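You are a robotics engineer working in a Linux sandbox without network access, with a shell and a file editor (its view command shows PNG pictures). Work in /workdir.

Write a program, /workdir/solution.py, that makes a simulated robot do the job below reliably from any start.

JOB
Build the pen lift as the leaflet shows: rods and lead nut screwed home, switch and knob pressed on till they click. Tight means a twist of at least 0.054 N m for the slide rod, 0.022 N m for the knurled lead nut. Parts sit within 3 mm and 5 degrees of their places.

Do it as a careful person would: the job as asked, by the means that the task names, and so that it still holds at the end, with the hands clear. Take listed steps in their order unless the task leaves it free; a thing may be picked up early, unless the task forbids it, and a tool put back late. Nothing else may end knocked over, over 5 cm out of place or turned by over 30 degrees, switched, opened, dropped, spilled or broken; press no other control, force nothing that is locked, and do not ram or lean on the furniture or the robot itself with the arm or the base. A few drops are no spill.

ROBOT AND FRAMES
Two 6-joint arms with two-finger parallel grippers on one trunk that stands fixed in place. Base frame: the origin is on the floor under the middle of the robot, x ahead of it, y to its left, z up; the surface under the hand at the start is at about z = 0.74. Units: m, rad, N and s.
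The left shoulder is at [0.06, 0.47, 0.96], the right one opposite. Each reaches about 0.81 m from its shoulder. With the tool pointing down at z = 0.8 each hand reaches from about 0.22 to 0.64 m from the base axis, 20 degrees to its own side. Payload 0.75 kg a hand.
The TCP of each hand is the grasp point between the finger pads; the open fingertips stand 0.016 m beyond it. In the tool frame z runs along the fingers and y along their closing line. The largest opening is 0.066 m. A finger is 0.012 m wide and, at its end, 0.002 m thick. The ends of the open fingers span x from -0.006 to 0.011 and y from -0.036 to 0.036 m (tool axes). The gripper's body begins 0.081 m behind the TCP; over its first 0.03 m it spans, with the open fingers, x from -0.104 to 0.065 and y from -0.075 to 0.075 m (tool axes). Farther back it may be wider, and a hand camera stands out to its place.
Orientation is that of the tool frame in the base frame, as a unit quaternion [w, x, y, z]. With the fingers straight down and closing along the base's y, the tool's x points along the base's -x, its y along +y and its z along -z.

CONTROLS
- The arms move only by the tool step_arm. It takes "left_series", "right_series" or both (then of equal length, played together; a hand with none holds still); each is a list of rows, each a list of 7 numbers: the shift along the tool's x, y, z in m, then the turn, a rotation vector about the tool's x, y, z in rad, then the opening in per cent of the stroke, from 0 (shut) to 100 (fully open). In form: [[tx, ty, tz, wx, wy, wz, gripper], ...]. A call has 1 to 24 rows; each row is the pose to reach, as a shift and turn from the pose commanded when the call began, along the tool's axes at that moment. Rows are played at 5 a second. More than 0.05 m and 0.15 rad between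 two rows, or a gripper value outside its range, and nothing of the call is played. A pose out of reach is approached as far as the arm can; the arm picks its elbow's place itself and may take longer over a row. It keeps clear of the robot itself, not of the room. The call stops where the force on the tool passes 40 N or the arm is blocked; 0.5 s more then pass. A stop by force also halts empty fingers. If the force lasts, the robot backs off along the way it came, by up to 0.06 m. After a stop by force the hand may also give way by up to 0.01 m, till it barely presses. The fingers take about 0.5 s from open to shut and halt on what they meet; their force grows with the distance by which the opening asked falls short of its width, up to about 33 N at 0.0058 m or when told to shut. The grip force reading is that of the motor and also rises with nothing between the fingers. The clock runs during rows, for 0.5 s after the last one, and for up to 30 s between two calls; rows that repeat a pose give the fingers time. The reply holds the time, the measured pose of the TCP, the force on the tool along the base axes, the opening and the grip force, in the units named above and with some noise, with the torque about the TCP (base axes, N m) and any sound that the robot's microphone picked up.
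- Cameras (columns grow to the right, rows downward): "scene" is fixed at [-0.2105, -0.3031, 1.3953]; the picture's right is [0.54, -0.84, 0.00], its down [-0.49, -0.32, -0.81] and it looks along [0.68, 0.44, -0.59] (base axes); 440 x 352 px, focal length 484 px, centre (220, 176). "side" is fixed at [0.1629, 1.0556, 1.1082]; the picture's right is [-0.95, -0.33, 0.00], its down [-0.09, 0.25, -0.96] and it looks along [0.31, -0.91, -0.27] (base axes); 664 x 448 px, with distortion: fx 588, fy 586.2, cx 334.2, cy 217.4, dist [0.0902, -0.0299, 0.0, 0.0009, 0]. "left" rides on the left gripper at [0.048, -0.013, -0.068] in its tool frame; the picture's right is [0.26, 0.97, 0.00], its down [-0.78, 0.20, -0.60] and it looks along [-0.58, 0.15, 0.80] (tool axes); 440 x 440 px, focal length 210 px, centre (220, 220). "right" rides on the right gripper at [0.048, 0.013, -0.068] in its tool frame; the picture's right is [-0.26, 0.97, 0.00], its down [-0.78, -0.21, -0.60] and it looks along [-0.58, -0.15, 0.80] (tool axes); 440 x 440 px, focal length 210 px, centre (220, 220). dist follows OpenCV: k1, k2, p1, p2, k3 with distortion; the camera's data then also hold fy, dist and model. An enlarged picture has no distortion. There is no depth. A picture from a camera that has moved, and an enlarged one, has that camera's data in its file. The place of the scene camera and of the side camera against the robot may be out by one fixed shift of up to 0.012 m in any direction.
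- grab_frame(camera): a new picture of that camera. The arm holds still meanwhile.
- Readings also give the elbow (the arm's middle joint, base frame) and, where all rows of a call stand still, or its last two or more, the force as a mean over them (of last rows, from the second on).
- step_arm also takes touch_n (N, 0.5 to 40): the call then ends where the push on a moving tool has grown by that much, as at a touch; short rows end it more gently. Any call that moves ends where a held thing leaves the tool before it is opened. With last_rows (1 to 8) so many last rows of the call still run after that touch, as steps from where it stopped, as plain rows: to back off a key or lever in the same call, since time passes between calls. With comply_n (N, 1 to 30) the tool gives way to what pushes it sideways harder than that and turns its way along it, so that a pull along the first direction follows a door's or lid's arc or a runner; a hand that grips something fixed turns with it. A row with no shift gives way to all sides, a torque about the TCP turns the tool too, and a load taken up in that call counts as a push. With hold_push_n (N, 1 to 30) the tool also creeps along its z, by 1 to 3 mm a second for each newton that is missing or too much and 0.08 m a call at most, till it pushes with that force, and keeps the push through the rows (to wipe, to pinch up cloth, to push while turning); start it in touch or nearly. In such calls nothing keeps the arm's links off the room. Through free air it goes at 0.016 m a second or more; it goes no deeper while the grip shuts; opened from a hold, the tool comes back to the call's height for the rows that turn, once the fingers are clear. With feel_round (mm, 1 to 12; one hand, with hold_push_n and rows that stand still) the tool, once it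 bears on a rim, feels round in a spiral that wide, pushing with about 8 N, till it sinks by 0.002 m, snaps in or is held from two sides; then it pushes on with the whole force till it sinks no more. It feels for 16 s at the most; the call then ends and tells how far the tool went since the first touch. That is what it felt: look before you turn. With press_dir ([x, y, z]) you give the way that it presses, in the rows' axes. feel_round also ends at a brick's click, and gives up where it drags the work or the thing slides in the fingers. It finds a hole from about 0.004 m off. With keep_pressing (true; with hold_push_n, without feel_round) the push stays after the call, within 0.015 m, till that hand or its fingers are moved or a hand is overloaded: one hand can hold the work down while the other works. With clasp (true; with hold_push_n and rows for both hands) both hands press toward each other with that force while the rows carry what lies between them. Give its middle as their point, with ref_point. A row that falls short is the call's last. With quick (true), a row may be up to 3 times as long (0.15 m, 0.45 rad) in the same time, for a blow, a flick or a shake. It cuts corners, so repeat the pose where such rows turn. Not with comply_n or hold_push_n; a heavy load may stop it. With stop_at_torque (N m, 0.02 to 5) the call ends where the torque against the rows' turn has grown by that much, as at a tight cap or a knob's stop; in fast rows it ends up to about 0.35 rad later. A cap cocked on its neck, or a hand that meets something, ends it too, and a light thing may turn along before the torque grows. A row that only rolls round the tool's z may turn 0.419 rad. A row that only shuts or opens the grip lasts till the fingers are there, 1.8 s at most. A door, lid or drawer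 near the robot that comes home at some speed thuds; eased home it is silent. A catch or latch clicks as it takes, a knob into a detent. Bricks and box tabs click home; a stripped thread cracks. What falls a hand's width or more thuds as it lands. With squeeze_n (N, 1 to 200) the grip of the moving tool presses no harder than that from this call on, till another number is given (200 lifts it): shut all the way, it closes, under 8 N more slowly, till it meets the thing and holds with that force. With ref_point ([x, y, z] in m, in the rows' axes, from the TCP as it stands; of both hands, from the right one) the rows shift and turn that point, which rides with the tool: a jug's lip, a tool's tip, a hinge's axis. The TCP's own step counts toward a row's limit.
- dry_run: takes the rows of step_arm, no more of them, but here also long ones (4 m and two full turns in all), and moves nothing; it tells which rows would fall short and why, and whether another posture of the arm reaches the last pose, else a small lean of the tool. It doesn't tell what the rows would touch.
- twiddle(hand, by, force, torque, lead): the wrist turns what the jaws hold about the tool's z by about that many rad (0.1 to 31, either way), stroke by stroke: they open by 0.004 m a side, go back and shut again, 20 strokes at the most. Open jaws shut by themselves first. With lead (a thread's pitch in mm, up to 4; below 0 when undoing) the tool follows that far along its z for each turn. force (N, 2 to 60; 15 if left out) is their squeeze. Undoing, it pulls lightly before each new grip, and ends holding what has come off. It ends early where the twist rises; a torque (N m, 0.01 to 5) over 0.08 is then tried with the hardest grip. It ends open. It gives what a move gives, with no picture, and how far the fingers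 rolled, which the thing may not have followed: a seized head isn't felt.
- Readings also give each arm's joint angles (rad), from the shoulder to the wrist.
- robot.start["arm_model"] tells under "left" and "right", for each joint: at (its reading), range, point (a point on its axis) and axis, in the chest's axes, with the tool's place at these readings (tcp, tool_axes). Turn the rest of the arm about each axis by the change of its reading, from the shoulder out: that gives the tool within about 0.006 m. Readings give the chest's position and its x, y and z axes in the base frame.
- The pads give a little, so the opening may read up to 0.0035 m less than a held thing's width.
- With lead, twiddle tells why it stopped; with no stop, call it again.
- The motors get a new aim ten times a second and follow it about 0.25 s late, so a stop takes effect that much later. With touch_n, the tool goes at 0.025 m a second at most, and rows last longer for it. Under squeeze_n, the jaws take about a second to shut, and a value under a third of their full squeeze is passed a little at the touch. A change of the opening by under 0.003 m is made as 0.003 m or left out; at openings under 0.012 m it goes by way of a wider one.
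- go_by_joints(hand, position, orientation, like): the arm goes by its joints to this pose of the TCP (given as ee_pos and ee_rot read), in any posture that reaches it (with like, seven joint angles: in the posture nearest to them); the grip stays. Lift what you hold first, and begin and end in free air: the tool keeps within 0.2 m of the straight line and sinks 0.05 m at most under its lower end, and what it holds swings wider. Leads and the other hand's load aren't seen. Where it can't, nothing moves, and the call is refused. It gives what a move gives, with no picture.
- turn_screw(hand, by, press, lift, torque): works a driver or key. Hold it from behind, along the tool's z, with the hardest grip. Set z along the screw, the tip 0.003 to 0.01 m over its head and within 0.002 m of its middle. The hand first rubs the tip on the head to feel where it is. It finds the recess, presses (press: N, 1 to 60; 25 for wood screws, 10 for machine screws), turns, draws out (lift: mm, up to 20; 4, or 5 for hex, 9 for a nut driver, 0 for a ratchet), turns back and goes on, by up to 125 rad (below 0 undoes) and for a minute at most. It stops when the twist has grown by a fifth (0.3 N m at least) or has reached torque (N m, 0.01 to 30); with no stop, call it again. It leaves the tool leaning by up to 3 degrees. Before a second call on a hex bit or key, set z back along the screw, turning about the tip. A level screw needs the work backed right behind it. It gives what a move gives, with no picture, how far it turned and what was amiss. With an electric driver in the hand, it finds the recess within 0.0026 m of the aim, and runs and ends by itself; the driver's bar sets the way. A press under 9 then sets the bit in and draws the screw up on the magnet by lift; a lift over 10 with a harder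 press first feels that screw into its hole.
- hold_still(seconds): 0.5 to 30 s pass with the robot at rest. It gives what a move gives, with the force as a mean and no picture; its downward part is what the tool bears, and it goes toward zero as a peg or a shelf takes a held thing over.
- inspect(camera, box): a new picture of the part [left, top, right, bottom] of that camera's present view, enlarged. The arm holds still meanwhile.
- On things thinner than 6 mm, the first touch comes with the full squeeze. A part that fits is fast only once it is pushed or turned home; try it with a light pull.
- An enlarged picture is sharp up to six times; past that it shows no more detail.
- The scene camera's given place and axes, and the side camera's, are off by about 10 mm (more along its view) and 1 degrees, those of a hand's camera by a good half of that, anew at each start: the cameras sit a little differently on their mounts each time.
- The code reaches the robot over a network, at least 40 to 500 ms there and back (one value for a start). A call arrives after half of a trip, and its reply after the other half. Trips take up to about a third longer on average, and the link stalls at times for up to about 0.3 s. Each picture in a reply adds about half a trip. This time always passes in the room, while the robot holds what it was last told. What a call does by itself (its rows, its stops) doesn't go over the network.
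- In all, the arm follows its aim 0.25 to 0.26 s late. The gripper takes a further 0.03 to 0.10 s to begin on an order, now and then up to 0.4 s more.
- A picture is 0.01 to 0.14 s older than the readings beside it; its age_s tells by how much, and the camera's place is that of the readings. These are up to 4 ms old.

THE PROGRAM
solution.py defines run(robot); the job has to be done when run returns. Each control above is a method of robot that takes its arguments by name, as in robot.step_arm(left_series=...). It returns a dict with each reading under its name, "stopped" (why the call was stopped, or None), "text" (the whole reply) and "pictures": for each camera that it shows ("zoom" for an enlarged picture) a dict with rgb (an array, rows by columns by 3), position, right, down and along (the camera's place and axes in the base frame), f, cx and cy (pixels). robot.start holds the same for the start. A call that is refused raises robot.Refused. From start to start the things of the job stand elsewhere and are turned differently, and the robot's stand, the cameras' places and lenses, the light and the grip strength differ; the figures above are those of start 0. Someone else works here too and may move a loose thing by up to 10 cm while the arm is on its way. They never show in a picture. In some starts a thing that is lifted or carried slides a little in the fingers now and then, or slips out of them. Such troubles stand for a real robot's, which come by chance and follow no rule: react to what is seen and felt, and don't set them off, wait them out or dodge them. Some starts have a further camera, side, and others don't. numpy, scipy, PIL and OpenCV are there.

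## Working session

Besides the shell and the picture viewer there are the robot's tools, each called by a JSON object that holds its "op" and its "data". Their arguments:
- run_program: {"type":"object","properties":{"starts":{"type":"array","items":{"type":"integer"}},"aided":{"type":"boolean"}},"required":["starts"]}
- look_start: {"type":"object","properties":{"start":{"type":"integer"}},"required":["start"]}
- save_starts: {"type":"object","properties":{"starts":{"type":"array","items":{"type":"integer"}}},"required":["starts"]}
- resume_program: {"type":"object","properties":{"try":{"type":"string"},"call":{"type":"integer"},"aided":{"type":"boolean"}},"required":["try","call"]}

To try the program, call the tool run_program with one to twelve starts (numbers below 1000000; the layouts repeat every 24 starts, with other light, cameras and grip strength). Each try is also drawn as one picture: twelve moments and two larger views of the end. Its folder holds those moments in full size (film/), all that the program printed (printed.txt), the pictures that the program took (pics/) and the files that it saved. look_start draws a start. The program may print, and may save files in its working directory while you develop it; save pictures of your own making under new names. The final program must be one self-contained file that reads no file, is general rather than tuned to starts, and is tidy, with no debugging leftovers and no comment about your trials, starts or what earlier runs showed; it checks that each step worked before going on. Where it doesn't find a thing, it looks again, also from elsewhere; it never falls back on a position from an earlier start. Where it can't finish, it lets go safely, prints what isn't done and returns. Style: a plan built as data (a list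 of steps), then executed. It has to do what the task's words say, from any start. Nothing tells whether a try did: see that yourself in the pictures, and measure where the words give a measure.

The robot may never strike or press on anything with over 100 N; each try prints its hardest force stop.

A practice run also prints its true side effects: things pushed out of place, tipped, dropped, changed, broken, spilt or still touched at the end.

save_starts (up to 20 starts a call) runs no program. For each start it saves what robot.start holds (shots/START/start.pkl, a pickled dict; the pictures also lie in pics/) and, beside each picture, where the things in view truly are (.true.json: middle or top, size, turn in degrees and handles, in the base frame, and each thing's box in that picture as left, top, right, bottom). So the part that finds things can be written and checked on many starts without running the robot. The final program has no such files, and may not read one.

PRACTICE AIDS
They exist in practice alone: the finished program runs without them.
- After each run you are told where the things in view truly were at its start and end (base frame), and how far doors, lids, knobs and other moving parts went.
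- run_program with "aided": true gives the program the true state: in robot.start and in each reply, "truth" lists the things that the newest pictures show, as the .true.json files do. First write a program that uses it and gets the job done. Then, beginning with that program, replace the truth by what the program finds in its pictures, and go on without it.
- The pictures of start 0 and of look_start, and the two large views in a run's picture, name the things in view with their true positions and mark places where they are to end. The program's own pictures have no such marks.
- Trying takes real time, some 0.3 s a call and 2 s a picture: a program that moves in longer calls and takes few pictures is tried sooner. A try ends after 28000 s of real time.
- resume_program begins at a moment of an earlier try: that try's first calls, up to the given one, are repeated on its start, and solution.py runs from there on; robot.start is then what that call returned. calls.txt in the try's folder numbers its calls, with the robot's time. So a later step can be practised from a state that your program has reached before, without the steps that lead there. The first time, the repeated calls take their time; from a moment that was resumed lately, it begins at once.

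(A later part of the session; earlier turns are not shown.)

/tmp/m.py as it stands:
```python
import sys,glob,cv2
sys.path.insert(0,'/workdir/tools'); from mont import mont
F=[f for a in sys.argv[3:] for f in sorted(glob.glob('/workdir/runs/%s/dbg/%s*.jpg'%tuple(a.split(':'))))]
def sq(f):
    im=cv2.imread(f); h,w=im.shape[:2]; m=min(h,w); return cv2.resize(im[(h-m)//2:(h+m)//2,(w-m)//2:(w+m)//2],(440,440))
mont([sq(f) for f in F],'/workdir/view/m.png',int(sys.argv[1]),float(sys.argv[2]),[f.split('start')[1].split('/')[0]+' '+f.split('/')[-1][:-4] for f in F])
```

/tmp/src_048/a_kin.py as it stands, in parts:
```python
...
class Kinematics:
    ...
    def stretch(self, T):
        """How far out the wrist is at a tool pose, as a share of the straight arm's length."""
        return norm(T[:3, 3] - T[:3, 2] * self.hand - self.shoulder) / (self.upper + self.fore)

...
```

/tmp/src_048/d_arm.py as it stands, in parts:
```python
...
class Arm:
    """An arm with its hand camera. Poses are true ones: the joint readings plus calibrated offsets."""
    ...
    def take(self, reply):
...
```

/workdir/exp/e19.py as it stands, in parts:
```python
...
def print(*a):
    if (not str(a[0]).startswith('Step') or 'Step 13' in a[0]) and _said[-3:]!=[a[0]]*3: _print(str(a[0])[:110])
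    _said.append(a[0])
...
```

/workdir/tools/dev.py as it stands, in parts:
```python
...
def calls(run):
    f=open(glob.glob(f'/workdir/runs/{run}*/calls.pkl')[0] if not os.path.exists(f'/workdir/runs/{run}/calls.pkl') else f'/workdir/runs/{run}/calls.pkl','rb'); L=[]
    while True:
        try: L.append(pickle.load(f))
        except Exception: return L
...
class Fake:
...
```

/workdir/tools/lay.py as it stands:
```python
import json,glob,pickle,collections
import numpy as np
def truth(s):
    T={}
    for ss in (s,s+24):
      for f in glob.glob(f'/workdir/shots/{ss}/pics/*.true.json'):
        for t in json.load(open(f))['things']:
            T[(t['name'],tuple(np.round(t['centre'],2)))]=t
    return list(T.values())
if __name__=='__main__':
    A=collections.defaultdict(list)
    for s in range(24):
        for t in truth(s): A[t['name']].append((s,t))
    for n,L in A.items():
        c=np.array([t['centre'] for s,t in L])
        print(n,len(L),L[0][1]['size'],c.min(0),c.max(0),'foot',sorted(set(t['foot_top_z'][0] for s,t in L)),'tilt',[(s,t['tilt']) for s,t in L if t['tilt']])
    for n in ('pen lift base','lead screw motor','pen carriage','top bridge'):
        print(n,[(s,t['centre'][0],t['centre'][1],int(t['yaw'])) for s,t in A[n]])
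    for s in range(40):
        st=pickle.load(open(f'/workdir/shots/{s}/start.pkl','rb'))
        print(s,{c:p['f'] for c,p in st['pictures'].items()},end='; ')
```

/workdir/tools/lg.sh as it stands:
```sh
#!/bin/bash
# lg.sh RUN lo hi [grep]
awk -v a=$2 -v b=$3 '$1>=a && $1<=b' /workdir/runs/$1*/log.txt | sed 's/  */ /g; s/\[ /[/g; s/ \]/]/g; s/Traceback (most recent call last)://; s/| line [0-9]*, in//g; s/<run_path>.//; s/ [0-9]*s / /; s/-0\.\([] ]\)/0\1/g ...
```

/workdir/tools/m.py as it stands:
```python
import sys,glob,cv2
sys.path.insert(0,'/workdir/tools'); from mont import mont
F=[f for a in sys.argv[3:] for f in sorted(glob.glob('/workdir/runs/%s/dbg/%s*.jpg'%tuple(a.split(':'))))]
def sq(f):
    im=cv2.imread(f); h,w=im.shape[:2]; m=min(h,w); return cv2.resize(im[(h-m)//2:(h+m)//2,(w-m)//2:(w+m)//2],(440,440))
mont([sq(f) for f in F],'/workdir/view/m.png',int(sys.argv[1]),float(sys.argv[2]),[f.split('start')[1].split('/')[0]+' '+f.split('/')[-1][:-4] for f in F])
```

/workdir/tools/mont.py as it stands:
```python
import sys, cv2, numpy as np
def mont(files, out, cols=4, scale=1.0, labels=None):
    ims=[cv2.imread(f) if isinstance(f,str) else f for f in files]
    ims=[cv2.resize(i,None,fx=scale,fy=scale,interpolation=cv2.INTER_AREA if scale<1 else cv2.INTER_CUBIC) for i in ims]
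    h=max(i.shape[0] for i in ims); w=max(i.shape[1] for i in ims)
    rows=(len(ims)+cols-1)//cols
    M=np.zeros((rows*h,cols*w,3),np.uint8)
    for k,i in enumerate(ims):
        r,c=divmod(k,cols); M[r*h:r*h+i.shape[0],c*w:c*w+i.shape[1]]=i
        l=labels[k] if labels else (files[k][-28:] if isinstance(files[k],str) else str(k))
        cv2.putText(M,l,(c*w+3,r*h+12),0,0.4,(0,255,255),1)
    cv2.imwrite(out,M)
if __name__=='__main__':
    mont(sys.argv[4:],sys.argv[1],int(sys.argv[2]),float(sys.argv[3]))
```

```bash
cd /workdir && cat src/d_arm.py; sed -n 1,75p src/k_look.py
```

```text
# ---------------------------------------------------------------- one arm

class Trouble(Exception):
    """A move or a check did not go as it should; `thing` is a part whose place is now in doubt."""

    def __init__(self, what, thing=None):
        super().__init__(what)
        self.thing = thing


class GivingUp(Exception):
    """Trying again would not help."""


def picture_pose(picture):
    return frame(picture["position"], nearest_rotation(np.array([picture[k] for k in ("right", "down", "along")]).T))


class Arm:
    """An arm with its hand camera. Poses are true ones: the joint readings plus calibrated offsets."""
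    # How far a joint rests from its aim (sag) and lags behind it (slack), in rad; the shoulder's grow with its load.
    SAG = np.array([0.0, 3.0, 7.0, 0.0, 1.0, 0.0]) * 1e-3
    SLACK = np.array([2.8, 8.5, 8.5, 3.2, 4.0, 3.0]) * 1e-3
    LOAD_SAG, LOAD_SLACK = np.eye(6)[1] * 3.0e-3, np.eye(6)[1] * 1.85e-3
    STIFFNESS = np.array([180.0, 180.0, 240.0, 65.0, 65.0, 65.0])
    MARGIN = np.array([25, 3, 25, 25, 25, 25]) * 1e-3

    def __init__(self, robot, hand):
        self.robot, self.hand = robot, hand
        self.kin = Kinematics(robot.start, hand)
        self.offsets = np.zeros(6)
        self.bias = np.zeros((2, 6))
        self.opening, self.clicked, self.mat = STROKE, False, None
        self.take(robot.start)
        self.aim, self.aim_known = self.q, False
        picture = robot.start["pictures"][hand]
        self.given_mount, self.pictures = inv(self.reading) @ picture_pose(picture), 1
        self.mount = fit_camera_mount(picture, self.given_mount, self.width)
        self.whole, self.whole_width = View(picture, self.mount), None
        self.load, self.push = None, 0.0

    def take(self, reply):
        w, x, y, z = reply[self.hand + "_ee_rot"]
        self.reply = reply
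        self.clicked |= any(sound in str(reply.get("heard")) for sound in ("snap", "click"))
        self.reading = frame(reply[self.hand + "_ee_pos"], Rotation.from_quat([x, y, z, w]).as_matrix())
        self.width = reply[self.hand + "_gripper_width"]
        q = self.kin.inverse(self.reading)
        self.q = np.array(reply[self.hand + "_joint angles"])[self.kin.JOINTS] if q is None else q

    def pose_at(self, q):
        return self.kin.forward(q + self.offsets)

    @property
    def pose(self):
        return self.pose_at(self.q)

    def joints_for(self, pose, stretch=0.985):
        """Joint readings at which the tool truly has this pose, or None if the arm can't hold it well."""
        q = self.kin.inverse(pose, stretch)
        if q is None or q[4] < 0.2 or abs(q[3]) > 2.0:
            return None
        q, margin = q - self.offsets, self.MARGIN + min(2 * (1 - stretch), 0.05)
        return q if np.all(q > self.kin.low + margin) and np.all(q < self.kin.high - margin) else None

    def reach(self, pose):
        q = self.joints_for(pose, 0.997)
        if q is None:
            raise Trouble(f"the {self.hand} arm can't reach there")
        return q

    def lag(self, q, direction):
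        """Reading minus aim for joints that last moved in this direction (-1 to 1 each)."""
        T, points, _ = self.kin.chain(q)
        levers = (np.array([points[2], points[3], points[3] + 0.09 * T[:3, 2]]) - points[0])
        load = 9.81 * np.dot([0.75, 0.35, 0.8], levers @ heading(self.kin.side * q[0]))
        learnt = (self.bias[0] * (1 - direction) + self.bias[1] * (1 + direction)) / 2
        return self.SAG + self.LOAD_SAG * load - direction * (self.SLACK + self.LOAD_SLACK * load) + learnt

    def aim_for(self, q, direction, push):
        """The motors' aim that holds these readings while the tool presses down with `push` newtons."""
        down = push - (self.load.kind.weight if self.load else 0.0)
        return q - self.lag(q, direction) - down * self.kin.jacobian(q)[2] / self.STIFFNESS

    def restate_aim(self):
        """Tells the motors an absolute aim again; needed in free air at the start and after a stop."""
        aim = self.q - self.lag(self.q, 0)
        T = self.kin.forward(aim)
        x, y, z, w = Rotation.from_matrix(T[:3, :3]).as_quat().tolist()
        self.take(self.robot.go_by_joints(hand=self.hand, position=T[:3, 3].tolist(), orientation=[w, x, y, z],
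                                          like=np.insert(aim, 2, 0).tolist()))
        self.aim, self.aim_known = aim, True

    def play(self, aims, **options):
        """Sends the motors through these aims; between distant ones they speed up and slow down gently."""
        rows, most = [self.aim], 0.41 if options.get("quick") else 0.14
        for aim in aims:
            for count in range(1, 200):
                pace = np.minimum(np.minimum(np.arange(count) + 1, count - np.arange(count)) / 3, 1)
                if np.abs(aim - rows[-1])[:3].max() > 0.22 * pace.sum():
                    continue
                between = rows[-1] + np.outer(np.r_[0, np.cumsum(pace)] / pace.sum(), aim - rows[-1])
                poses = [self.kin.forward(q) for q in between]
                steps = [inv(a) @ b for a, b in zip(poses, poses[1:])]
                if all(norm(T[:3, 3]) < 0.042 and np.trace(T) > 2 + 2 * np.cos(most) for T in steps):
                    break
            rows += list(between[1:])
        for first in range(1, len(rows), 24):
            back = inv(self.kin.forward(self.aim))
            steps = [back @ self.kin.forward(aim) for aim in rows[first:first + 24]]
            series = [[*T[:3, 3].tolist(), *turn_vector(T[:3, :3]).tolist(), 100 * self.opening / STROKE]
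                      for T in steps]
            self.take(self.robot.step_arm(**{self.hand + "_series": series}, **options))
            self.aim = rows[first + len(steps) - 1]
            halt = self.reply["stopped"] or [why for key, why in self.reply.items() if "out of reach" in key]
            if halt:
                self.aim, self.aim_known, self.push = self.q - self.lag(self.q, 0), False, 0.0
                raise Trouble(f"the {self.hand} arm was stopped: {halt}")

    def follow(self, path, learn=True, push=0.0, **options):
        """Moves through joint readings, taking up the joints' slack first and easing into the last one."""
        path = [self.q, *path]
        last = path[-1] - path[-2]
        directions = [np.clip((b - a) / 0.0008, -1, 1) for a, b in zip(path, path[1:])]
        under_way = min(push, self.push)
        aims = [self.aim_for(self.q, 0, force) for force in np.arange(self.push - 4, under_way, -4)]
        aims += [self.aim_for(self.q, 0.85 * directions[0], under_way)]
        aims += [self.aim_for(q, d, under_way) for q, d in zip(path[1:], directions)]
        size = max(np.abs(last).max(), 1e-6)
        aims[-1:] = [aims[-1] - last * min(share, most / size) for share, most in ((0.4, 0.03), (0.1, 0.006), (0, 0))]
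        aims += [self.aim_for(path[-1], directions[-1], force)
                 for force in np.linspace(under_way, push, 1 + int(np.ceil((push - under_way) / 1.5)))[1:]]
        self.push = push
        self.play(aims, **options)
        if learn:
            miss = np.clip(self.q - path[-1], -0.008, 0.008)
            self.bias += 0.12 * miss * np.abs(directions[-1]) + 0.25 * miss * np.clip(
                [-directions[-1], directions[-1]], 0, 1)

    def line_to(self, pose, step=12 * MM):
        here = self.pose
        n = int(max(norm(pose[:3, 3] - here[:3, 3]) / step,
                    norm(turn_vector(pose[:3, :3] @ here[:3, :3].T)) / 0.12)) + 1
        return [self.reach(blend(here, pose, (i + 1) / n)) for i in range(n)]

    def glide(self, pose, learn=True, step=12 * MM, push=0.0):
        self.follow(self.line_to(pose, step), learn, push)

    def settle(self, pose, point=PADS, within=0.5 * MM, tries=6):
        """Moves to a pose and corrects until the given point of the tool is where it belongs.

        Joints that stick jump over small corrections; then the hand backs off and comes in again.
        """
        def miss():
            return apply(pose, point) - apply(self.pose, point)

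        def check(limit):
            if norm(miss() * [1, 1, 0.5]) > limit:
                self.bias = bias
                raise Trouble(f"the {self.hand} hand is held up by something")

        bias, back = self.bias.copy(), blend(pose, self.pose, 12 * MM / max(norm(miss()), 12 * MM))
        self.glide(pose)
        first = miss()
        for _ in range(tries):
            check(10 * MM)
            if norm(miss() * [1, 1, 0.5]) > within:
                skew = norm(turn_vector(pose[:3, :3] @ self.pose[:3, :3].T))
                self.glide(pose if skew > 0.015 else shifted(self.pose, miss()))
        if norm(miss()) > 2.3 * within and norm((back - pose)[:3, 3]) > 5 * MM:
            log("back off", first / MM, miss() / MM)  #D
            self.bias = bias
            self.glide(back, False)
            self.glide(shifted(pose, first), False)
            log("came in", miss() / MM)  #D
        check(4 * MM)

    def press_until_click(self, pose, most):
        """Bears down harder and harder at a pose, up to `most` newtons, and eases off again."""
        q = self.reach(pose)
        downward = -np.clip(self.kin.jacobian(q)[2] / 0.1, -1, 1)
        try:
            while not self.clicked and self.push < most:
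                forces = np.linspace(self.push, min(self.push + 3, most), 4)
                self.push = forces[-1]
                self.play([self.aim_for(q, downward, force) for force in forces])
                log("pressed", self.push, (self.pose - pose)[:3, 3] / MM, self.reply["left_ft_force"])  #D
        except Trouble:
            fail()  #D
            self.restate_aim()
        self.follow([self.q], False)

    def grip(self, opening, **options):
        self.opening = float(np.clip(opening, 0, STROKE))
        self.play([self.aim] * 3, **options)

    def look(self, point=None, radius=None):
        """A picture from the hand camera: the whole view, or enlarged round a point."""
        if point is None:
            return self.view_of(self.robot.grab_frame(camera=self.hand)["pictures"][self.hand])
        return self.look_at(point[None], radius)

    def lens(self, pose=None):
        """The camera's whole view as it would be at a tool pose."""
        if self.whole_width != self.width:
            self.whole.pose, self.whole_width = self.mount, self.width
            self.whole.free = free_of_fingers(self.whole, self.width)
        return self.whole.seen_from((self.pose if pose is None else pose) @ self.mount)

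    def look_at(self, points, margin):
        lens = self.lens()
        uv = np.vstack([lens.project(points + side * margin * unit(np.cross(points - lens.pose[:3, 3], axis)))
                        for axis in lens.pose[:3, :2].T for side in (-1, 1)])
        uv = np.clip(uv, 0, lens.size)
        return self.look_in((uv.min(0) + uv.max(0)) / 2, np.ptp(uv, axis=0).max())

    def look_in(self, centre, side):
        full = self.whole.size.min()
        side = int(np.clip(side, full / 6 + 1, full - 2))
        left, top = np.clip(np.asarray(centre) - side / 2, 0, full - side).astype(int).tolist()
        return self.view_of(self.robot.inspect(camera=self.hand,
                                               box=[left, top, left + side, top + side])["pictures"]["zoom"])

    def view_of(self, picture):
        given = picture_pose(picture)
        self.pictures += 1
        self.given_mount = blend(self.given_mount, inv(self.reading) @ given, 1 / self.pictures)
        q = self.kin.inverse(given @ inv(self.given_mount))
        self.q = self.q if q is None else q
        view = View(picture, self.mount)
        view.free = free_of_fingers(view, self.width)
        view.arm, view.q, view.pose = self, self.q, self.pose @ self.mount
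        return view


# ---------------------------------------------------------------- looking over the table

# For each hand: the point of the table it points at, its turn about itself and its lean to the side.
VANTAGES = {
    "right": [(0.33, -0.32, 0, 0), (0.55, -0.32, 1.0, 0), (0.66, -0.24, -0.3, 0), (0.57, -0.1, -1.0, 0),
              (0.35, -0.1, -2.2, 0.3), (0.42, -0.12, -0.7, -0.3), (0.45, 0.08, 0.8, 0), (0.42, -0.1, 2.3, 0.2)],
    "left": [(0.35, 0.1, 0, 0), (0.56, 0.1, 1.0, 0), (0.57, 0.3, -1.0, 0), (0.35, 0.3, -2.2, 0.3),
             (0.35, 0.5, -1.2, -0.3), (0.58, 0.48, 0, 0), (0.68, 0.52, -0.8, 0), (0.55, 0.66, 1.2, 0),
             (0.42, 0.42, 2.4, 0.3), (0.45, 0.2, 2.2, -0.3)],
}


def vantage(arm, x, y, roll, side):
    """A tool pose high over the table that points at a spot, leaning outward as far as the reach demands."""
    spot = np.array([x, y, TABLE])
    out = np.arctan2(*(spot - arm.kin.shoulder)[1::-1])
    for lean in np.arange(0, 1.2, 0.05):
        R = turn(heading(out) * side - heading(out + np.pi / 2) * lean) @ tool_axes(out + np.pi + roll)
        pose = frame(spot - R[:, 2] * max(0.25, 0.245 / -R[2, 2]), R)
        if arm.joints_for(pose, 0.96) is not None:
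            break
    return pose


class Surveyor:
    """Moves the arms about and keeps the bench up to date with what their cameras see."""

    def __init__(self, robot):
        self.robot = robot
        self.left, self.right = self.arms = [Arm(robot, "left"), Arm(robot, "right")]
        self.bench, self.overviews = Bench(), 0

    def park(self, arm):
        place = frame([0.3, 1.2 * arm.kin.shoulder[1], 1.03], tool_axes(np.pi))
        if norm(arm.pose[:3, 3] - place[:3, 3]) > 0.05:
            self.move(arm, place)

    def move(self, arm, goal):
        if not arm.aim_known:
            arm.restate_aim()
        arm.follow(self.bench.route(arm, goal, arm.load))

    def travel(self, arm, goal, opening=None):
        """Moves a hand with the other one out of the way; its fingers close up before it, and open after it."""
        self.park(self.right if arm is self.left else self.left)
        opening = arm.opening if opening is None else opening
        arm.opening = min(opening, arm.opening) if arm.pose[2, 3] > self.bench.level + 0.2 else arm.opening
        self.move(arm, goal)
        if opening != arm.opening:
            arm.grip(opening)

    def overview(self, near=None):
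        """Views of the whole table, or of the part of it round a point; each time from other places."""
        views, aside = [], 0.025 * min(self.overviews, 1) * heading(2.4 * self.overviews)
        self.overviews += 1
        for arm in (self.right, self.left):
            half = arm.whole.size[0] / 2
            for x, y, roll, side in VANTAGES[arm.hand]:
                if near is None or norm(near[:2] - [x, y]) < 0.22:
                    self.travel(arm, vantage(arm, x + aside[0], y + aside[1], roll, side), STROKE)
                    views += [arm.look(), arm.look_in((half, half / 2), half) if near is None else arm.look(near, 0.13)]
            if arm.mat is None:
                arm.mat = mat_hue([view for view in views if view.arm is arm])
        return [tint(view) for view in views]

    def close_ups(self, things):
        """Enlarged views of each of these things from several sides."""
        lenses, views = [], []
        for arm in (self.left, self.right):
            for spot in VANTAGES[arm.hand][::-1]:
                lenses.append(arm.lens(vantage(arm, *spot)))
                lenses[-1].arm, lenses[-1].things = arm, []
        for thing in things:
```

```bash
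cd /workdir && cat tools/dev.py | head -80; cat src/g_bench.py | sed -n 120,183p
```

```text
import sys,pickle,glob,json,os
sys.path.insert(0,'/workdir/tools')
for _f in sorted(glob.glob('/workdir/src/*.py')): exec(compile(open(_f).read(),_f,'exec'))
from mont import mont
exec(open("/workdir/exp/rec.py").read())
np.set_printoptions(precision=2,suppress=True,linewidth=200)
def campose(p):
    U,_,V=np.linalg.svd(np.array([p['right'],p['down'],p['along']]).T); return frame(p['position'],U@V)
def pic(r): return list(r['pictures'].values())[0]
def draw(view,items,s=2,screens=()):
    im=cv2.resize(view.rgb[:,:,::-1],None,fx=s,fy=s,interpolation=cv2.INTER_CUBIC)
    cols=[(255,0,255),(0,255,255),(255,255,0),(0,255,0)]
    for k,(sh,T) in enumerate(items):
        _,_,uv,_=visible_edges(view,sh,T,screens)
        for u in uv: cv2.circle(im,tuple((((u+.5)*s-.5)*16).astype(int).tolist()),10 if s<2 else 16,cols[k%4],-1,cv2.LINE_AA,4)
    return im
def ortho(view,T,x0,x1,y0,y1,z,res):
    X,Y=np.meshgrid(np.arange(x0,x1,res),np.arange(y1,y0,-res))
    uv=view.project(apply(T,np.stack([X,Y,0*X+z],-1)*MM)).astype(np.float32)
    im=cv2.remap(view.rgb[:,:,::-1].copy(),uv,None,cv2.INTER_CUBIC)
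    g=10 if res>0.1 else 2
    if res>0.4: g=20
    for x in range(int(np.ceil(x0/g))*g,x1,g):
        for y in range(int(np.ceil(y0/g))*g,y1,g):
            cv2.circle(im,(int((x-x0)/res),int((y1-y)/res)),2 if x%(5*g)==0 and y%(5*g)==0 else 1,(0,0,255) if x==0 or y==0 else (255,255,0),-1)
    return im
def calls(run):
    f=open(glob.glob(f'/workdir/runs/{run}*/calls.pkl')[0] if not os.path.exists(f'/workdir/runs/{run}/calls.pkl') else f'/workdir/runs/{run}/calls.pkl','rb'); L=[]
    while True:
        try: L.append(pickle.load(f))
        except Exception: return L
def unjpg(p):
    return dict(p,rgb=cv2.imdecode(p['rgb'],1)[:,:,::-1]) if np.ndim(p['rgb'])<3 else p
def readpose(r,h):
    q=r[h+'_ee_rot']; return frame(r[h+'_ee_pos'],Rotation.from_quat([*q[1:],q[0]]).as_matrix())
from plot import plot,grid
NOM=dict(left=np.array([13,1,6,-47,-11,-5])*1e-3,right=np.array([-6,1.4,4.5,22,-3,15])*1e-3)
class Fake:
    def __init__(s,st): s.start=st
def replay(run,nominal=False,upto=None):
    """arms and hand views (with .index, .tag) of a recorded run"""
    L=calls(run)[:upto]; A={h:Arm(Fake(L[0][3]),h) for h in ('left','right')}; V=[]
    if nominal:
        for h in A: A[h].offsets=NOM[h].copy()
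    for i,(n,t,kw,r) in enumerate(L):
        if n in('grab_frame','inspect'):
            if kw['camera'] in A: v=A[kw['camera']].view_of(unjpg(pic(r))); v.index,v.tag=i,t; V.append(v)
        else:
            for a in A.values(): a.take(r)
    return A,V,L
from lay import truth
def surveyed(s):
    C=pickle.load(open('/workdir/view/cal.pkl','rb'))[s]; A,V,L=replay(f'013_start{s}' if s<12 else f'015_start{s}')
    for a,o,m in zip(A.values(),C[0],C[2]): a.offsets,a.mount=o,m
    for v in V: v.pose=v.arm.pose_at(v.q)@v.arm.mount
    return A,V,C[1]
def tinted(s):
    A,V,P=surveyed(s)
    for a in A.values(): a.mat=mat_hue([v for v in V if v.arm is a])
    return A,[tint(v) for v in V],P
def replay_from(run,state):
    """views of a resumed run by call number, with the builder of a saved state"""
    B=restore(Fake(None),f'/workdir/runs/{state}.pkl'); A={a.hand:a for a in B.arms}; V={}
    for i,(n,t,kw,r) in enumerate(calls(run)):
        if n in('grab_frame','inspect'):
            if kw['camera'] in A: V[i]=A[kw['camera']].view_of(unjpg(pic(r))); V[i].width=A[kw['camera']].width
        elif 'left_ee_pos' in r:
            for a in A.values(): a.take(r)
    return B,V
exec(open("/workdir/exp/aid.py").read())
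def benched(s):
    A,V,P=tinted(s); b=Bench(); b.level=P[0][2,3]
    b.fixtures=[(holder_board_shape(),P[0]),(peg_board_shape(),P[1]),(leaflet_shape(),pickle.load(open('/workdir/view/leaflet.pkl','rb'))[s])]
    b.bare=votes(V[::2],[patches(v,'mat') for v in V[::2]],table_grid(.005,b.level))>.6
    return A,V,b
def found(s,b):
    b.things=[Thing(KINDS[n],T) for n,T in pickle.load(open(f'/workdir/view/found{s}.pkl','rb'))]; b.base=b.things[0]; return b.things
        return tuple(np.clip(cells, 0, np.array(self.bare.shape) - 1).astype(int).T)

    def is_ground(self, points):
        return np.all(self.bare[self.cells(points)] | (self.off_boards(points) < 0.015))

    def spots(self, *skip):
        """Level places on the mat and the boards, with the free radius round each."""
        grid, found = table_grid(self.CELL, self.level), []
        off = self.off_boards(grid)
        skins = np.vstack([apply(pose, shape.skin) for shape, pose in self.solids(*skip)])
        for free, height in ((self.bare & (off > 0), 0), (off < 0, BOARD_TOP)):
            free[self.cells(skins[skins[:, 2] > self.level + height + 2 * MM])] = False
            radius = (ndimage.distance_transform_edt(free) - 0.5) * self.CELL
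            found.append(np.dstack([grid + EZ * height, radius])[::2, ::2].reshape(-1, 4))
        found = np.vstack(found)
        return found[found[:, 3] > 0.015]

    def room(self, arm, poses, width, *skip):
        """The hand's least clearance over these tool poses; None if the arm can't reach one of them."""
        path = [arm.joints_for(pose) for pose in poses]
        if any(q is None for q in path) or np.ptp(path, axis=0).max() > 2:
            return None
        return self.gaps(np.vstack([arm_balls(arm, q, width) for q in path]), *skip, far=0.015).min()

    def route(self, arm, goal, load=None):
        """Joint readings that lead to a tool pose, over whatever stands in the way."""
        ends = arm.q, arm.joints_for(goal)
        if ends[1] is None:
            raise Trouble(f"the {arm.hand} arm can't reach there")
        best = None
        for height in (0, 0.09, 0.14, 0.19, 0.24, 0.29, 0.34):
            vias = [raised(arm, pose, self.level + height) for pose in (arm.pose, goal)]
            corners = [ends[0], *[q for q in vias if q is not None], ends[1]]
            path = np.vstack([np.linspace(a, b, 2 + int(joint_way(b - a) / 0.015))
                              for a, b in zip(corners, corners[1:])])
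            balls = [arm_balls(arm, q, arm.width, 3) for q in path]
            if load:
                balls = [np.vstack([b, balls_at(arm.pose_at(q) @ load.hold, load.kind.shape.skin)])
                         for b, q in zip(balls, path)]
            gaps = self.gaps(np.vstack(balls)).reshape(len(path), -1).min(1)
            way = np.r_[0, np.cumsum([joint_way(step) for step in np.diff(path, axis=0)])]
            wanted = np.minimum(0.022, np.minimum(gaps[0] + 0.08 * way, gaps[-1] + 0.08 * (way[-1] - way)) - 2 * MM)
            lack = max((wanted - gaps).max(), 0)
            if best is None or lack < best[0] - MM:
                best = lack, gaps.min() - min(gaps[0], gaps[-1], 6 * MM), corners
            if lack < MM:
                break
        if best[1] < -3 * MM:
            raise Trouble(f"the {arm.hand} arm has no free way")
        return [q for via in best[2][1:-1] for q in (via, via)] + [ends[1]]


def joint_way(step):
    """About how far the hand's corners travel when the joints make this step."""
    return norm(step * [0.5, 0.45, 0.35, 0.15, 0.2, 0.08])


def raised(arm, pose, z):
    """Joint readings for a tool pose lifted to a height, and drawn in as far as that takes."""
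    if z < pose[2, 3] + 0.01:
        return None
    inward = unit((arm.kin.shoulder - pose[:3, 3]) * [1, 1, 0])
    tries = (arm.joints_for(shifted(pose, EZ * (z - pose[2, 3]) + inward * d), 0.975) for d in np.arange(0, 0.2, 0.01))
    return next((q for q in tries if q is not None), None)
```

```bash
cd /workdir && cat > /tmp/a.py <<'E'
exec(open('/workdir/tools/dev.py').read())
L=calls('048_start213')
A=Arm(Fake(L[0][3]),'left')
for i in range(164,196):
    n,t,kw,r=L[i]
    if 'left_ee_pos' not in r: continue
    A.take(r)
    print(i,n[:8],len(kw.get('left_series',[])),np.array(r['left_ee_pos'])*1000,'q',A.q,'F',np.array(r['left_ft_force']),'st %.3f'%A.kin.stretch(A.reading), (r['stopped'] or '')[:18])
E
python3 /tmp/a.py
```

```text
164 step_arm 11 [583.3  36.9 834.5] q [ 0.67  1.02  0.75  0.09  0.86 -0.07] F [ 5.1 -2.9  4.4] st 0.961 
165 step_arm 4 [585.9  36.1 838.3] q [ 0.67  1.03  0.72  0.09  0.88 -0.07] F [-23.1  17.9   0.9] st 0.966 
166 step_arm 4 [585.   37.4 839.5] q [ 0.67  1.02  0.72  0.09  0.89 -0.07] F [ 26.2 -19.7  -4.3] st 0.966 
167 step_arm 3 [584.3  37.7 839.5] q [ 0.67  1.02  0.73  0.09  0.88 -0.07] F [ 26.3 -19.5  -0.6] st 0.964 
168 step_arm 9 [582.9  39.2 855.2] q [ 0.67  1.01  0.68  0.08  0.96 -0.06] F [ 14.4 -11.2 -15.3] st 0.971 
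170 step_arm 24 [578.4  42.4 847.7] q [ 0.67  1.01  0.7   0.08  0.97 -0.06] F [-17.8  12.1  -2.1] st 0.968 stopped in row 3 (
172 go_by_jo 0 [576.7  43.5 845.5] q [ 0.67  1.01  0.7   0.08  0.98 -0.06] F [-14.5  11.2  -5.2] st 0.968 
173 step_arm 12 [575.4  43.9 894.5] q [ 0.67  1.    0.55  0.08  1.15 -0.05] F [-14.1  12.2  -7.4] st 0.984 
174 step_arm 24 [569.3  48.3 880.5] q [ 0.67  1.    0.6   0.08  1.15 -0.05] F [-18.1  14.   -5.4] st 0.980 stopped in row 4 (
176 go_by_jo 0 [568.6  48.9 879.5] q [ 0.67  1.    0.6   0.08  1.15 -0.05] F [ 14.7 -11.6   0.3] st 0.980 
177 step_arm 8 [568.1  49.4 905.4] q [ 0.67  1.01  0.5   0.08  1.25 -0.05] F [-0.1 -0.5 -2.3] st 0.989 
178 step_arm 24 [559.8  55.5 884.7] q [ 0.67  0.98  0.6   0.08  1.22 -0.05] F [-13.4  11.7  -7.1] st 0.979 stopped in row 4 (
180 go_by_jo 0 [560.   55.4 885. ] q [ 0.67  0.98  0.6   0.08  1.22 -0.05] F [ 7.2 -6.4 -1.6] st 0.980 
181 step_arm 7 [559.3  55.8 911.3] q [ 0.67  0.98  0.52  0.08  1.3  -0.05] F [-22.7  18.3  -6. ] st 0.987 
182 step_arm 15 [571.   81.4 900.9] q [0.64 0.94 0.64 0.05 1.24 0.  ] F [-23.4  15.7  -5.3] st 0.976 stopped in row 5 (
184 go_by_jo 0 [570.1  80.3 900.9] q [0.64 0.94 0.63 0.05 1.24 0.  ] F [ 13.8 -11.3   0.9] st 0.977 
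185 step_arm 5 [570.8  79.3 917.1] q [0.64 0.93 0.59 0.05 1.28 0.  ] F [-23.8  17.   -6.9] st 0.981 
186 step_arm 24 [565.4  83.8 914.6] q [0.64 0.91 0.63 0.05 1.28 0.  ] F [-22.   16.7  -7.7] st 0.976 stopped in row 4 (
188 go_by_jo 0 [564.9  84.1 912.8] q [0.64 0.91 0.64 0.05 1.28 0.  ] F [ 14.3 -10.9   0.4] st 0.976 
189 step_arm 24 [557.1  89.6 894.6] q [0.64 0.91 0.69 0.05 1.27 0.01] F [-14.9  11.   -7.2] st 0.969 stopped in row 3 (
191 go_by_jo 0 [557.5  89.4 895.1] q [0.64 0.91 0.69 0.05 1.27 0.  ] F [ 5.2 -3.1 -3.1] st 0.969 
192 step_arm 5 [558.   89.  910.2] q [0.64 0.91 0.65 0.05 1.31 0.  ] F [ -7.5   7.1 -10.1] st 0.975 
193 step_arm 12 [577.9 356.8 857.1] q [ 0.25  0.48  1.65 -0.15  0.58  0.4 ] F [17.5 -4.6 -7.9] st 0.748 
195 step_arm 8 [577.4 354.4 837.5] q [ 0.25  0.52  1.67 -0.19  0.53  0.45] F [ 3.6 -0.4  2.4] st 0.742 
```

```bash
cd /workdir && grep -c "passed its limit" runs/03*/printed.txt runs/04*/printed.txt | grep -v ":0"; echo; cat runs/04[0158]*/printed.txt | grep "^Trying" | sed 's/row [0-9]*/row N/' | cut -c1-110 | sort | uniq -c | sort -rn; W=260 tools/lg.sh 048_start216 465 520
```

```text
runs/031_start98/printed.txt:2
runs/032_start117/printed.txt:9
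runs/036_start141/printed.txt:1
runs/045_start200/printed.txt:1
runs/048_start213/printed.txt:6

     23 Trying again: there was no room to take the lead nut.
     23 Trying again: there was no room to take the bridge.
      7 Trying again: the left arm was stopped: stopped in row N (left hand): the force on the tool passed its limit a
      6 Trying again: the motor does not go in.
      5 Trying again: the left arm was stopped: stopped in row N (left hand): the held thing left the tool; the comman
      4 Trying again: the linear bearing is not where it was.
      4 Trying again: the left hand is held up by something.
      3 Trying again: the switch is not where it was.
      3 Trying again: the slide rod is the other way round.
      3 Trying again: the lead nut is the other way round.
      2 Trying again: the right arm was stopped: stopped in row N (right hand): the held thing left the tool; the comm
      2 Trying again: the lead nut is not where it was.
      2 Trying again: the knob is the other way round.
      1 Trying again: the switch is not between the fingers.
      1 Trying again: the stop sleeve is not where it was.
      1 Trying again: the slide rod is not in its place.
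      1 Trying again: the slide rod is not between the fingers.
      1 Trying again: the slide rod does not go in.
      1 Trying again: the red bearing is not where it was.
      1 Trying again: the left arm was stopped: stopped in row N (left hand): the held thing left the tool; the comma
      1 Trying again: the left arm can't reach there.
      1 Trying again: the knob is not where it was.
      1 Trying again: the carriage is not between the fingers.
      1 Trying again: the bumper is not where it was.
      1 Trying again: the bumper is not between the fingers.
      1 Trying again: the bridge is not where it was.
      1 Trying again: the bridge is not between the fingers.
469 front sup 0.64 n 1041 [-0.1 -0.6 0.5] [0 0 -0.3]
470 placed linear bearing sup 0.68 n 119 [0.8 -0.4 -0.9] [0.4 0.3 0]
470 SAVED 8 at call 470 cpu 138 mem 319
470 == pick lead nut left cost 1.49 lean 0.00 tilt 0.00
473 hover lead nut sup 0.42 n 184 [0.5 0.5 1.8] [-1 0.9 0]
473   attempt  fit_part  pick  locate | Trouble: the lead nut is the other way round
478 front sup 0.62 n 1005 [0.3 0 0.4] [0 0 0]
478 == pick lead nut right cost 1.51 lean 143.34 tilt 178.68
481 hover lead nut sup 0.42 n 118 [0.1 -0.6 -0.3] [0.9 -0.4 0]
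481   attempt  fit_part  pick  locate | Trouble: the lead nut is the other way round
486 front sup 0.63 n 984 [0.1 0.2 0.4] [0 0 0]
486 == pick lead nut left cost 0.89 lean 0.44 tilt 0.45
489 hover lead nut sup 0.43 n 184 [-0.2 0.4 1] [-1 0.8 0]
489   attempt  fit_part  pick  locate | Trouble: the lead nut is the other way round
494 front sup 0.63 n 1001 [0 -0.1 0.4] [0 0 0]
494 == pick lead nut left cost 1.55 lean 144.43 tilt 178.35
497 hover lead nut sup 0.45 n 115 [-0.5 0.9 0.3] [1.4 -1.2 0]
497   attempt  fit_part  pick  locate | Trouble: the lead nut is the other way round
502 front sup 0.62 n 976 [0.2 0.3 0.4] [0 0 0]
502 == pick lead nut left cost 1.51 lean 0.21 tilt 0.30
505 hover lead nut sup 0.60 n 183 [0 -0.8 1.1] [-1.3 0.2 0]
511 gripped [0 -0.2 -1] 20.50 33.50
513 held lead nut sup 0.55 n 149 [-0.7 0.1 1] [-0.3 0.8 0]
516 held lead nut sup 0.55 n 149 [0 0 0] [0 0 0]
517 mouth lead nut sup 0.51 n 58 [-1.1 0.8 0] [0 0 0]
518 over entry [0.2 -0.1 -0.4]
519 entered 88.00 [-1.8 0.8 -6.7]
```

```bash
cd /workdir && grep -n -A16 "^def overturned" src/*.py; grep -n -A22 "^def plainest" src/*.py; sed -n 245,262p src/m_build.py; ls runs/048_start216/dbg | sed -n 1,400p | grep -E "^04[6-9]|^050"
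```

```text
src/i_grasp.py:18:def overturned(kind, pose):
src/i_grasp.py-19-    """The poses, if any, in which a part has nearly the same outline but its other face up."""
src/i_grasp.py-20-    half_turn = np.r_[0, 0, 0, pose[:3, 1] * np.pi]
src/i_grasp.py-21-    return [nudged(pose, half_turn, apply(pose, kind.middle))] if kind.height < 0.02 and not kind.flips else []
src/i_grasp.py-22-
src/i_grasp.py-23-
src/i_grasp.py-24-def plainest(kind, pose):
src/i_grasp.py-25-    """Of the poses that look alike, the one with the top highest and, for a round part, a level y axis."""
src/i_grasp.py-26-    if kind.flips and pose[2, 2] < 0:
src/i_grasp.py-27-        pose = end_for_end(kind, pose)
src/i_grasp.py-28-    if kind.folds == 0:
src/i_grasp.py-29-        pose = pose @ frame(R=turn(EZ * np.arctan2(pose[2, 1], pose[2, 0])))
src/i_grasp.py-30-    return pose
src/i_grasp.py-31-
src/i_grasp.py-32-
src/i_grasp.py-33-def awkwardness(arm, pose):
src/i_grasp.py-34-    """Grows as the arm gets near its full stretch or the ends of its joints."""
src/i_grasp.py:24:def plainest(kind, pose):
src/i_grasp.py-25-    """Of the poses that look alike, the one with the top highest and, for a round part, a level y axis."""
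src/i_grasp.py-26-    if kind.flips and pose[2, 2] < 0:
src/i_grasp.py-27-        pose = end_for_end(kind, pose)
src/i_grasp.py-28-    if kind.folds == 0:
src/i_grasp.py-29-        pose = pose @ frame(R=turn(EZ * np.arctan2(pose[2, 1], pose[2, 0])))
src/i_grasp.py-30-    return pose
src/i_grasp.py-31-
src/i_grasp.py-32-
src/i_grasp.py-33-def awkwardness(arm, pose):
src/i_grasp.py-34-    """Grows as the arm gets near its full stretch or the ends of its joints."""
src/i_grasp.py-35-    q = arm.joints_for(pose, 0.997)
src/i_grasp.py-36-    beyond = [arm.kin.stretch(pose) - 0.94, q[1] + 0.06 - arm.kin.high[1], abs(q[3]), 0.5 - q[4], abs(q[5]) - 2.6]
src/i_grasp.py-37-    return np.maximum(beyond, 0) @ [25, 50, 0.2, 3, 3]
src/i_grasp.py-38-
src/i_grasp.py-39-
src/i_grasp.py-40-def tightness(room):
src/i_grasp.py-41-    return max(8 * MM - room, 0) ** 2 / (4 * MM) ** 2
src/i_grasp.py-42-
src/i_grasp.py-43-
src/i_grasp.py-44-class Grasp:
src/i_grasp.py-45-    """A way to take a part where it lies: the tool's pose, and the part's pose in the tool frame.
src/i_grasp.py-46-
        return None if self.fitting else thing

    def recover(self, trouble):
        """Brings both hands up again, and looks for whatever is no longer where it was."""
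        bench = self.bench
        lost = {trouble.thing, *[self.free_hand(arm) for arm in self.arms]} - {None, bench.base}
        for arm in self.laden():
            arm.load.troubles += 1
            if arm.load.troubles % 3:
                return
            self.put_down(arm)
        bench.things = [t for t in bench.things if t not in lost]
        for thing in lost:
            self.look_for(thing.kind, np.r_[thing.middle[:2], bench.level])
        if bench.base and not lost:
            self.find_base()

    def laden(self):
0469_front.jpg
0470_placed_linear_bearing.jpg
0473_hover_lead_nut.jpg
0474_scene.jpg
0478_front.jpg
0481_hover_lead_nut.jpg
0482_scene.jpg
0486_front.jpg
0489_hover_lead_nut.jpg
0490_scene.jpg
0494_front.jpg
0497_hover_lead_nut.jpg
0498_scene.jpg
0502_front.jpg
0505_hover_lead_nut.jpg
```

```bash
cd /workdir && python3 tools/m.py 3 0.9 048_start216:0473 048_start216:0481 048_start216:0489 048_start216:0497 048_start216:0505 048_start216:0513; grep -n -A45 "^def best_fit" src/b_fit.py; grep -n -A75 "^class Fit" src/b_fit.py
```

```text
340:def best_fit(views, shape, guesses, doubt, pad=8 * MM, screens=(), pivot=None, keep=3, cell=0.7 * MM, least=10):
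341-    """Slides each guessed pose over the first view, refines the likeliest ones and returns the best fit.
342-
343-    Poses that show fewer than `least` edge points count for less.
344-    """
345-    view = views[0]
346-    pixel = max(view.depth(apply(guesses[0], shape.points.mean(0) if pivot is None else pivot)), 0.05) / view.f
347-    edges = EdgeMap(view, pixel / cell, pad / pixel, least)
348-    starts = sorted(((*edges.slide(shape, guess, screens), guess) for guess in guesses), key=lambda s: -s[0])
349-    fits = [Fit(views, shape, guess, doubt, start, 2 * cell, screens, pivot)
350-            for _, start, guess in starts[:keep] + [(0, guesses[0], guesses[0])]]
351-    return max(fits, key=lambda fit: (fit.support - min(0.01 * fit.surprise, 0.1)) * min(fit.count, least + 20))
352-
353-
354-def joint_fit(views, shape, pose, screens=()):
355-    """The pose that views with slightly wrong camera places agree on, and the evidence for it."""
356-    for reach in (1.5 * MM, 0.8 * MM, 0.8 * MM):
357-        fits = [Fit([view], shape, pose, spread(1.5, 3 * reach / MM), reach=reach, screens=screens) for view in views]
358-        pivot = apply(pose, shape.points.mean(0))
359-        weights = [fit.support * fit.weight(spread(1, 0.5)) for fit in fits]
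360-        pull = sum(weight @ np.r_[fit.pivot - pivot, turn_vector(fit.pose[:3, :3] @ pose[:3, :3].T)]
361-                   for weight, fit in zip(weights, fits))
362-        pose = nudged(pose, np.linalg.solve(sum(weights) + np.diag(spread(5, 10) ** -2), pull), pivot)
363-    return pose, sum(fit.count * (fit.support - 0.25) for fit in fits)
249:class Fit:
250-    """Pulls a shape's edges onto the edges in some views, from a guess with a known spread."""
251-
252-    def __init__(self, views, shape, guess, doubt, start=None, reach=2 * MM, screens=(), pivot=None):
253-        pose = guess if start is None else start
254-        local = shape.points.mean(0) if pivot is None else pivot
255-        prior = np.diag(1 / doubt ** 2)
256-        self.pose, self.support, self.count, self.information = pose, 0.0, 0, np.zeros((6, 6))
257-        self.pivot, self.surprise = apply(pose, local), 0.0
258-        finest = min(max(v.depth(apply(pose, local)), 0.03) / v.f for v in views)
259-        levels = max(2, int(np.ceil(np.log2(max(reach / finest, 1.0)))) + 2)
260-        for level in range(levels):
261-            centre = apply(pose, local)
262-            off = np.r_[centre - apply(guess, local), turn_vector(pose[:3, :3] @ guess[:3, :3].T)]
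263-            looks = [self._look(v, shape, pose, centre, reach / 2 ** level, screens) for v in views]
264-            looks = [look for look in looks if look]
265-            if not looks:
266-                self.support = 0.0
267-                return
268-            x = np.zeros(6)
269-            for _ in range(4):
270-                H, g, weights = np.zeros((6, 6)), np.zeros(6), []
271-                for rows, offsets, strengths, sigma in looks:
272-                    w = strengths * np.exp(-0.5 * ((offsets - (rows @ x)[:, None]) / sigma) ** 2)
273-                    best = np.arange(len(w)), w.argmax(1)
274-                    weighted = rows.T * w[best] / sigma ** 2
275-                    H += weighted @ rows
276-                    g += weighted @ offsets[best]
277-                    weights.append(w[best])
278-                x = np.linalg.solve(H + prior, g - prior @ off)
279-            pose = nudged(pose, x, centre)
280-        weights = np.concatenate(weights)
281-        self.pose, self.pivot, self.information = pose, apply(pose, local), H
282-        self.surprise = np.sum((self.pivot - apply(guess, local)) ** 2) / doubt[:3].max() ** 2
283-        self.support, self.count = float(weights.mean()), len(weights)
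284-
285-    def weight(self, error):
286-        """What the fit tells of the pose, if the camera's own pose is out by this spread."""
287-        return self.information @ np.linalg.inv(4 * np.eye(6) + np.diag(error ** 2) @ self.information)
288-
289-    @staticmethod
290-    def _look(view, shape, pose, centre, reach, screens):
291-        _, points, uv, normals = visible_edges(view, shape, pose, screens)
292-        if len(points) < 5:
293-            return None
294-        sigma = float(np.clip(reach * view.f / np.median(view.depth(points)), 1.0, 16.0))
295-        return (edge_rows(view, points, normals, centre), *view.edges_across(uv, normals, int(2 * sigma) + 2), sigma)
296-
297-
298-class EdgeMap:
299-    """Edge strength by direction in a shrunken picture, for sliding outlines over it."""
300-    BINS = 8
301-
302-    def __init__(self, view, scale, pad, least=10):
303-        self.view, self.scale, self.pad, self.least = view, min(scale, 1.0), int(pad * min(scale, 1.0)) + 1, least
304-        image = cv2.resize(view.smooth, None, fx=self.scale, fy=self.scale, interpolation=cv2.INTER_AREA)
305-        gx, gy = cv2.Sobel(image, -1, 1, 0) / 8, cv2.Sobel(image, -1, 0, 1) / 8
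306-        xx, xy, yy = (cv2.transform(p, np.ones((1, 3))) for p in (gx * gx, gx * gy, gy * gy))
307-        total = xx + yy + 1e-6
308-        free = cv2.resize(view.free.astype(np.uint8), total.shape[::-1], interpolation=cv2.INTER_NEAREST)
309-        strength = total / (total + (4 + 0.04 * image[..., 1]) ** 2)
310-        self.maps = []
311-        for a in np.arange(self.BINS) * np.pi / self.BINS:
312-            c, s = float(np.cos(a)), float(np.sin(a))
313-            share = (c * c * xx + 2 * c * s * xy + s * s * yy) / total
314-            layer = np.where(free, strength * share * share * share, np.float32(0.15))
315-            layer = 0.5 * (layer + cv2.dilate(layer, np.ones((3, 3), np.uint8)))
316-            self.maps.append(np.pad(layer, self.pad + 1))
317-
318-    def scores(self, uv, normals, most=150):
319-        """How well these edge points are borne out, for each shift within the pad."""
320-        side = 2 * self.pad + 1
321-        pick = np.linspace(0, len(uv) - 1, min(most, len(uv))).astype(int)
322-        bins = np.round(np.arctan2(normals[pick, 1], normals[pick, 0]) / np.pi * self.BINS).astype(int) % self.BINS
323-        total = np.zeros((side, side), np.float32)
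324-        for (u, v), b in zip((((uv[pick] + 0.5) * self.scale).astype(int) + 1).tolist(), bins.tolist()):
```

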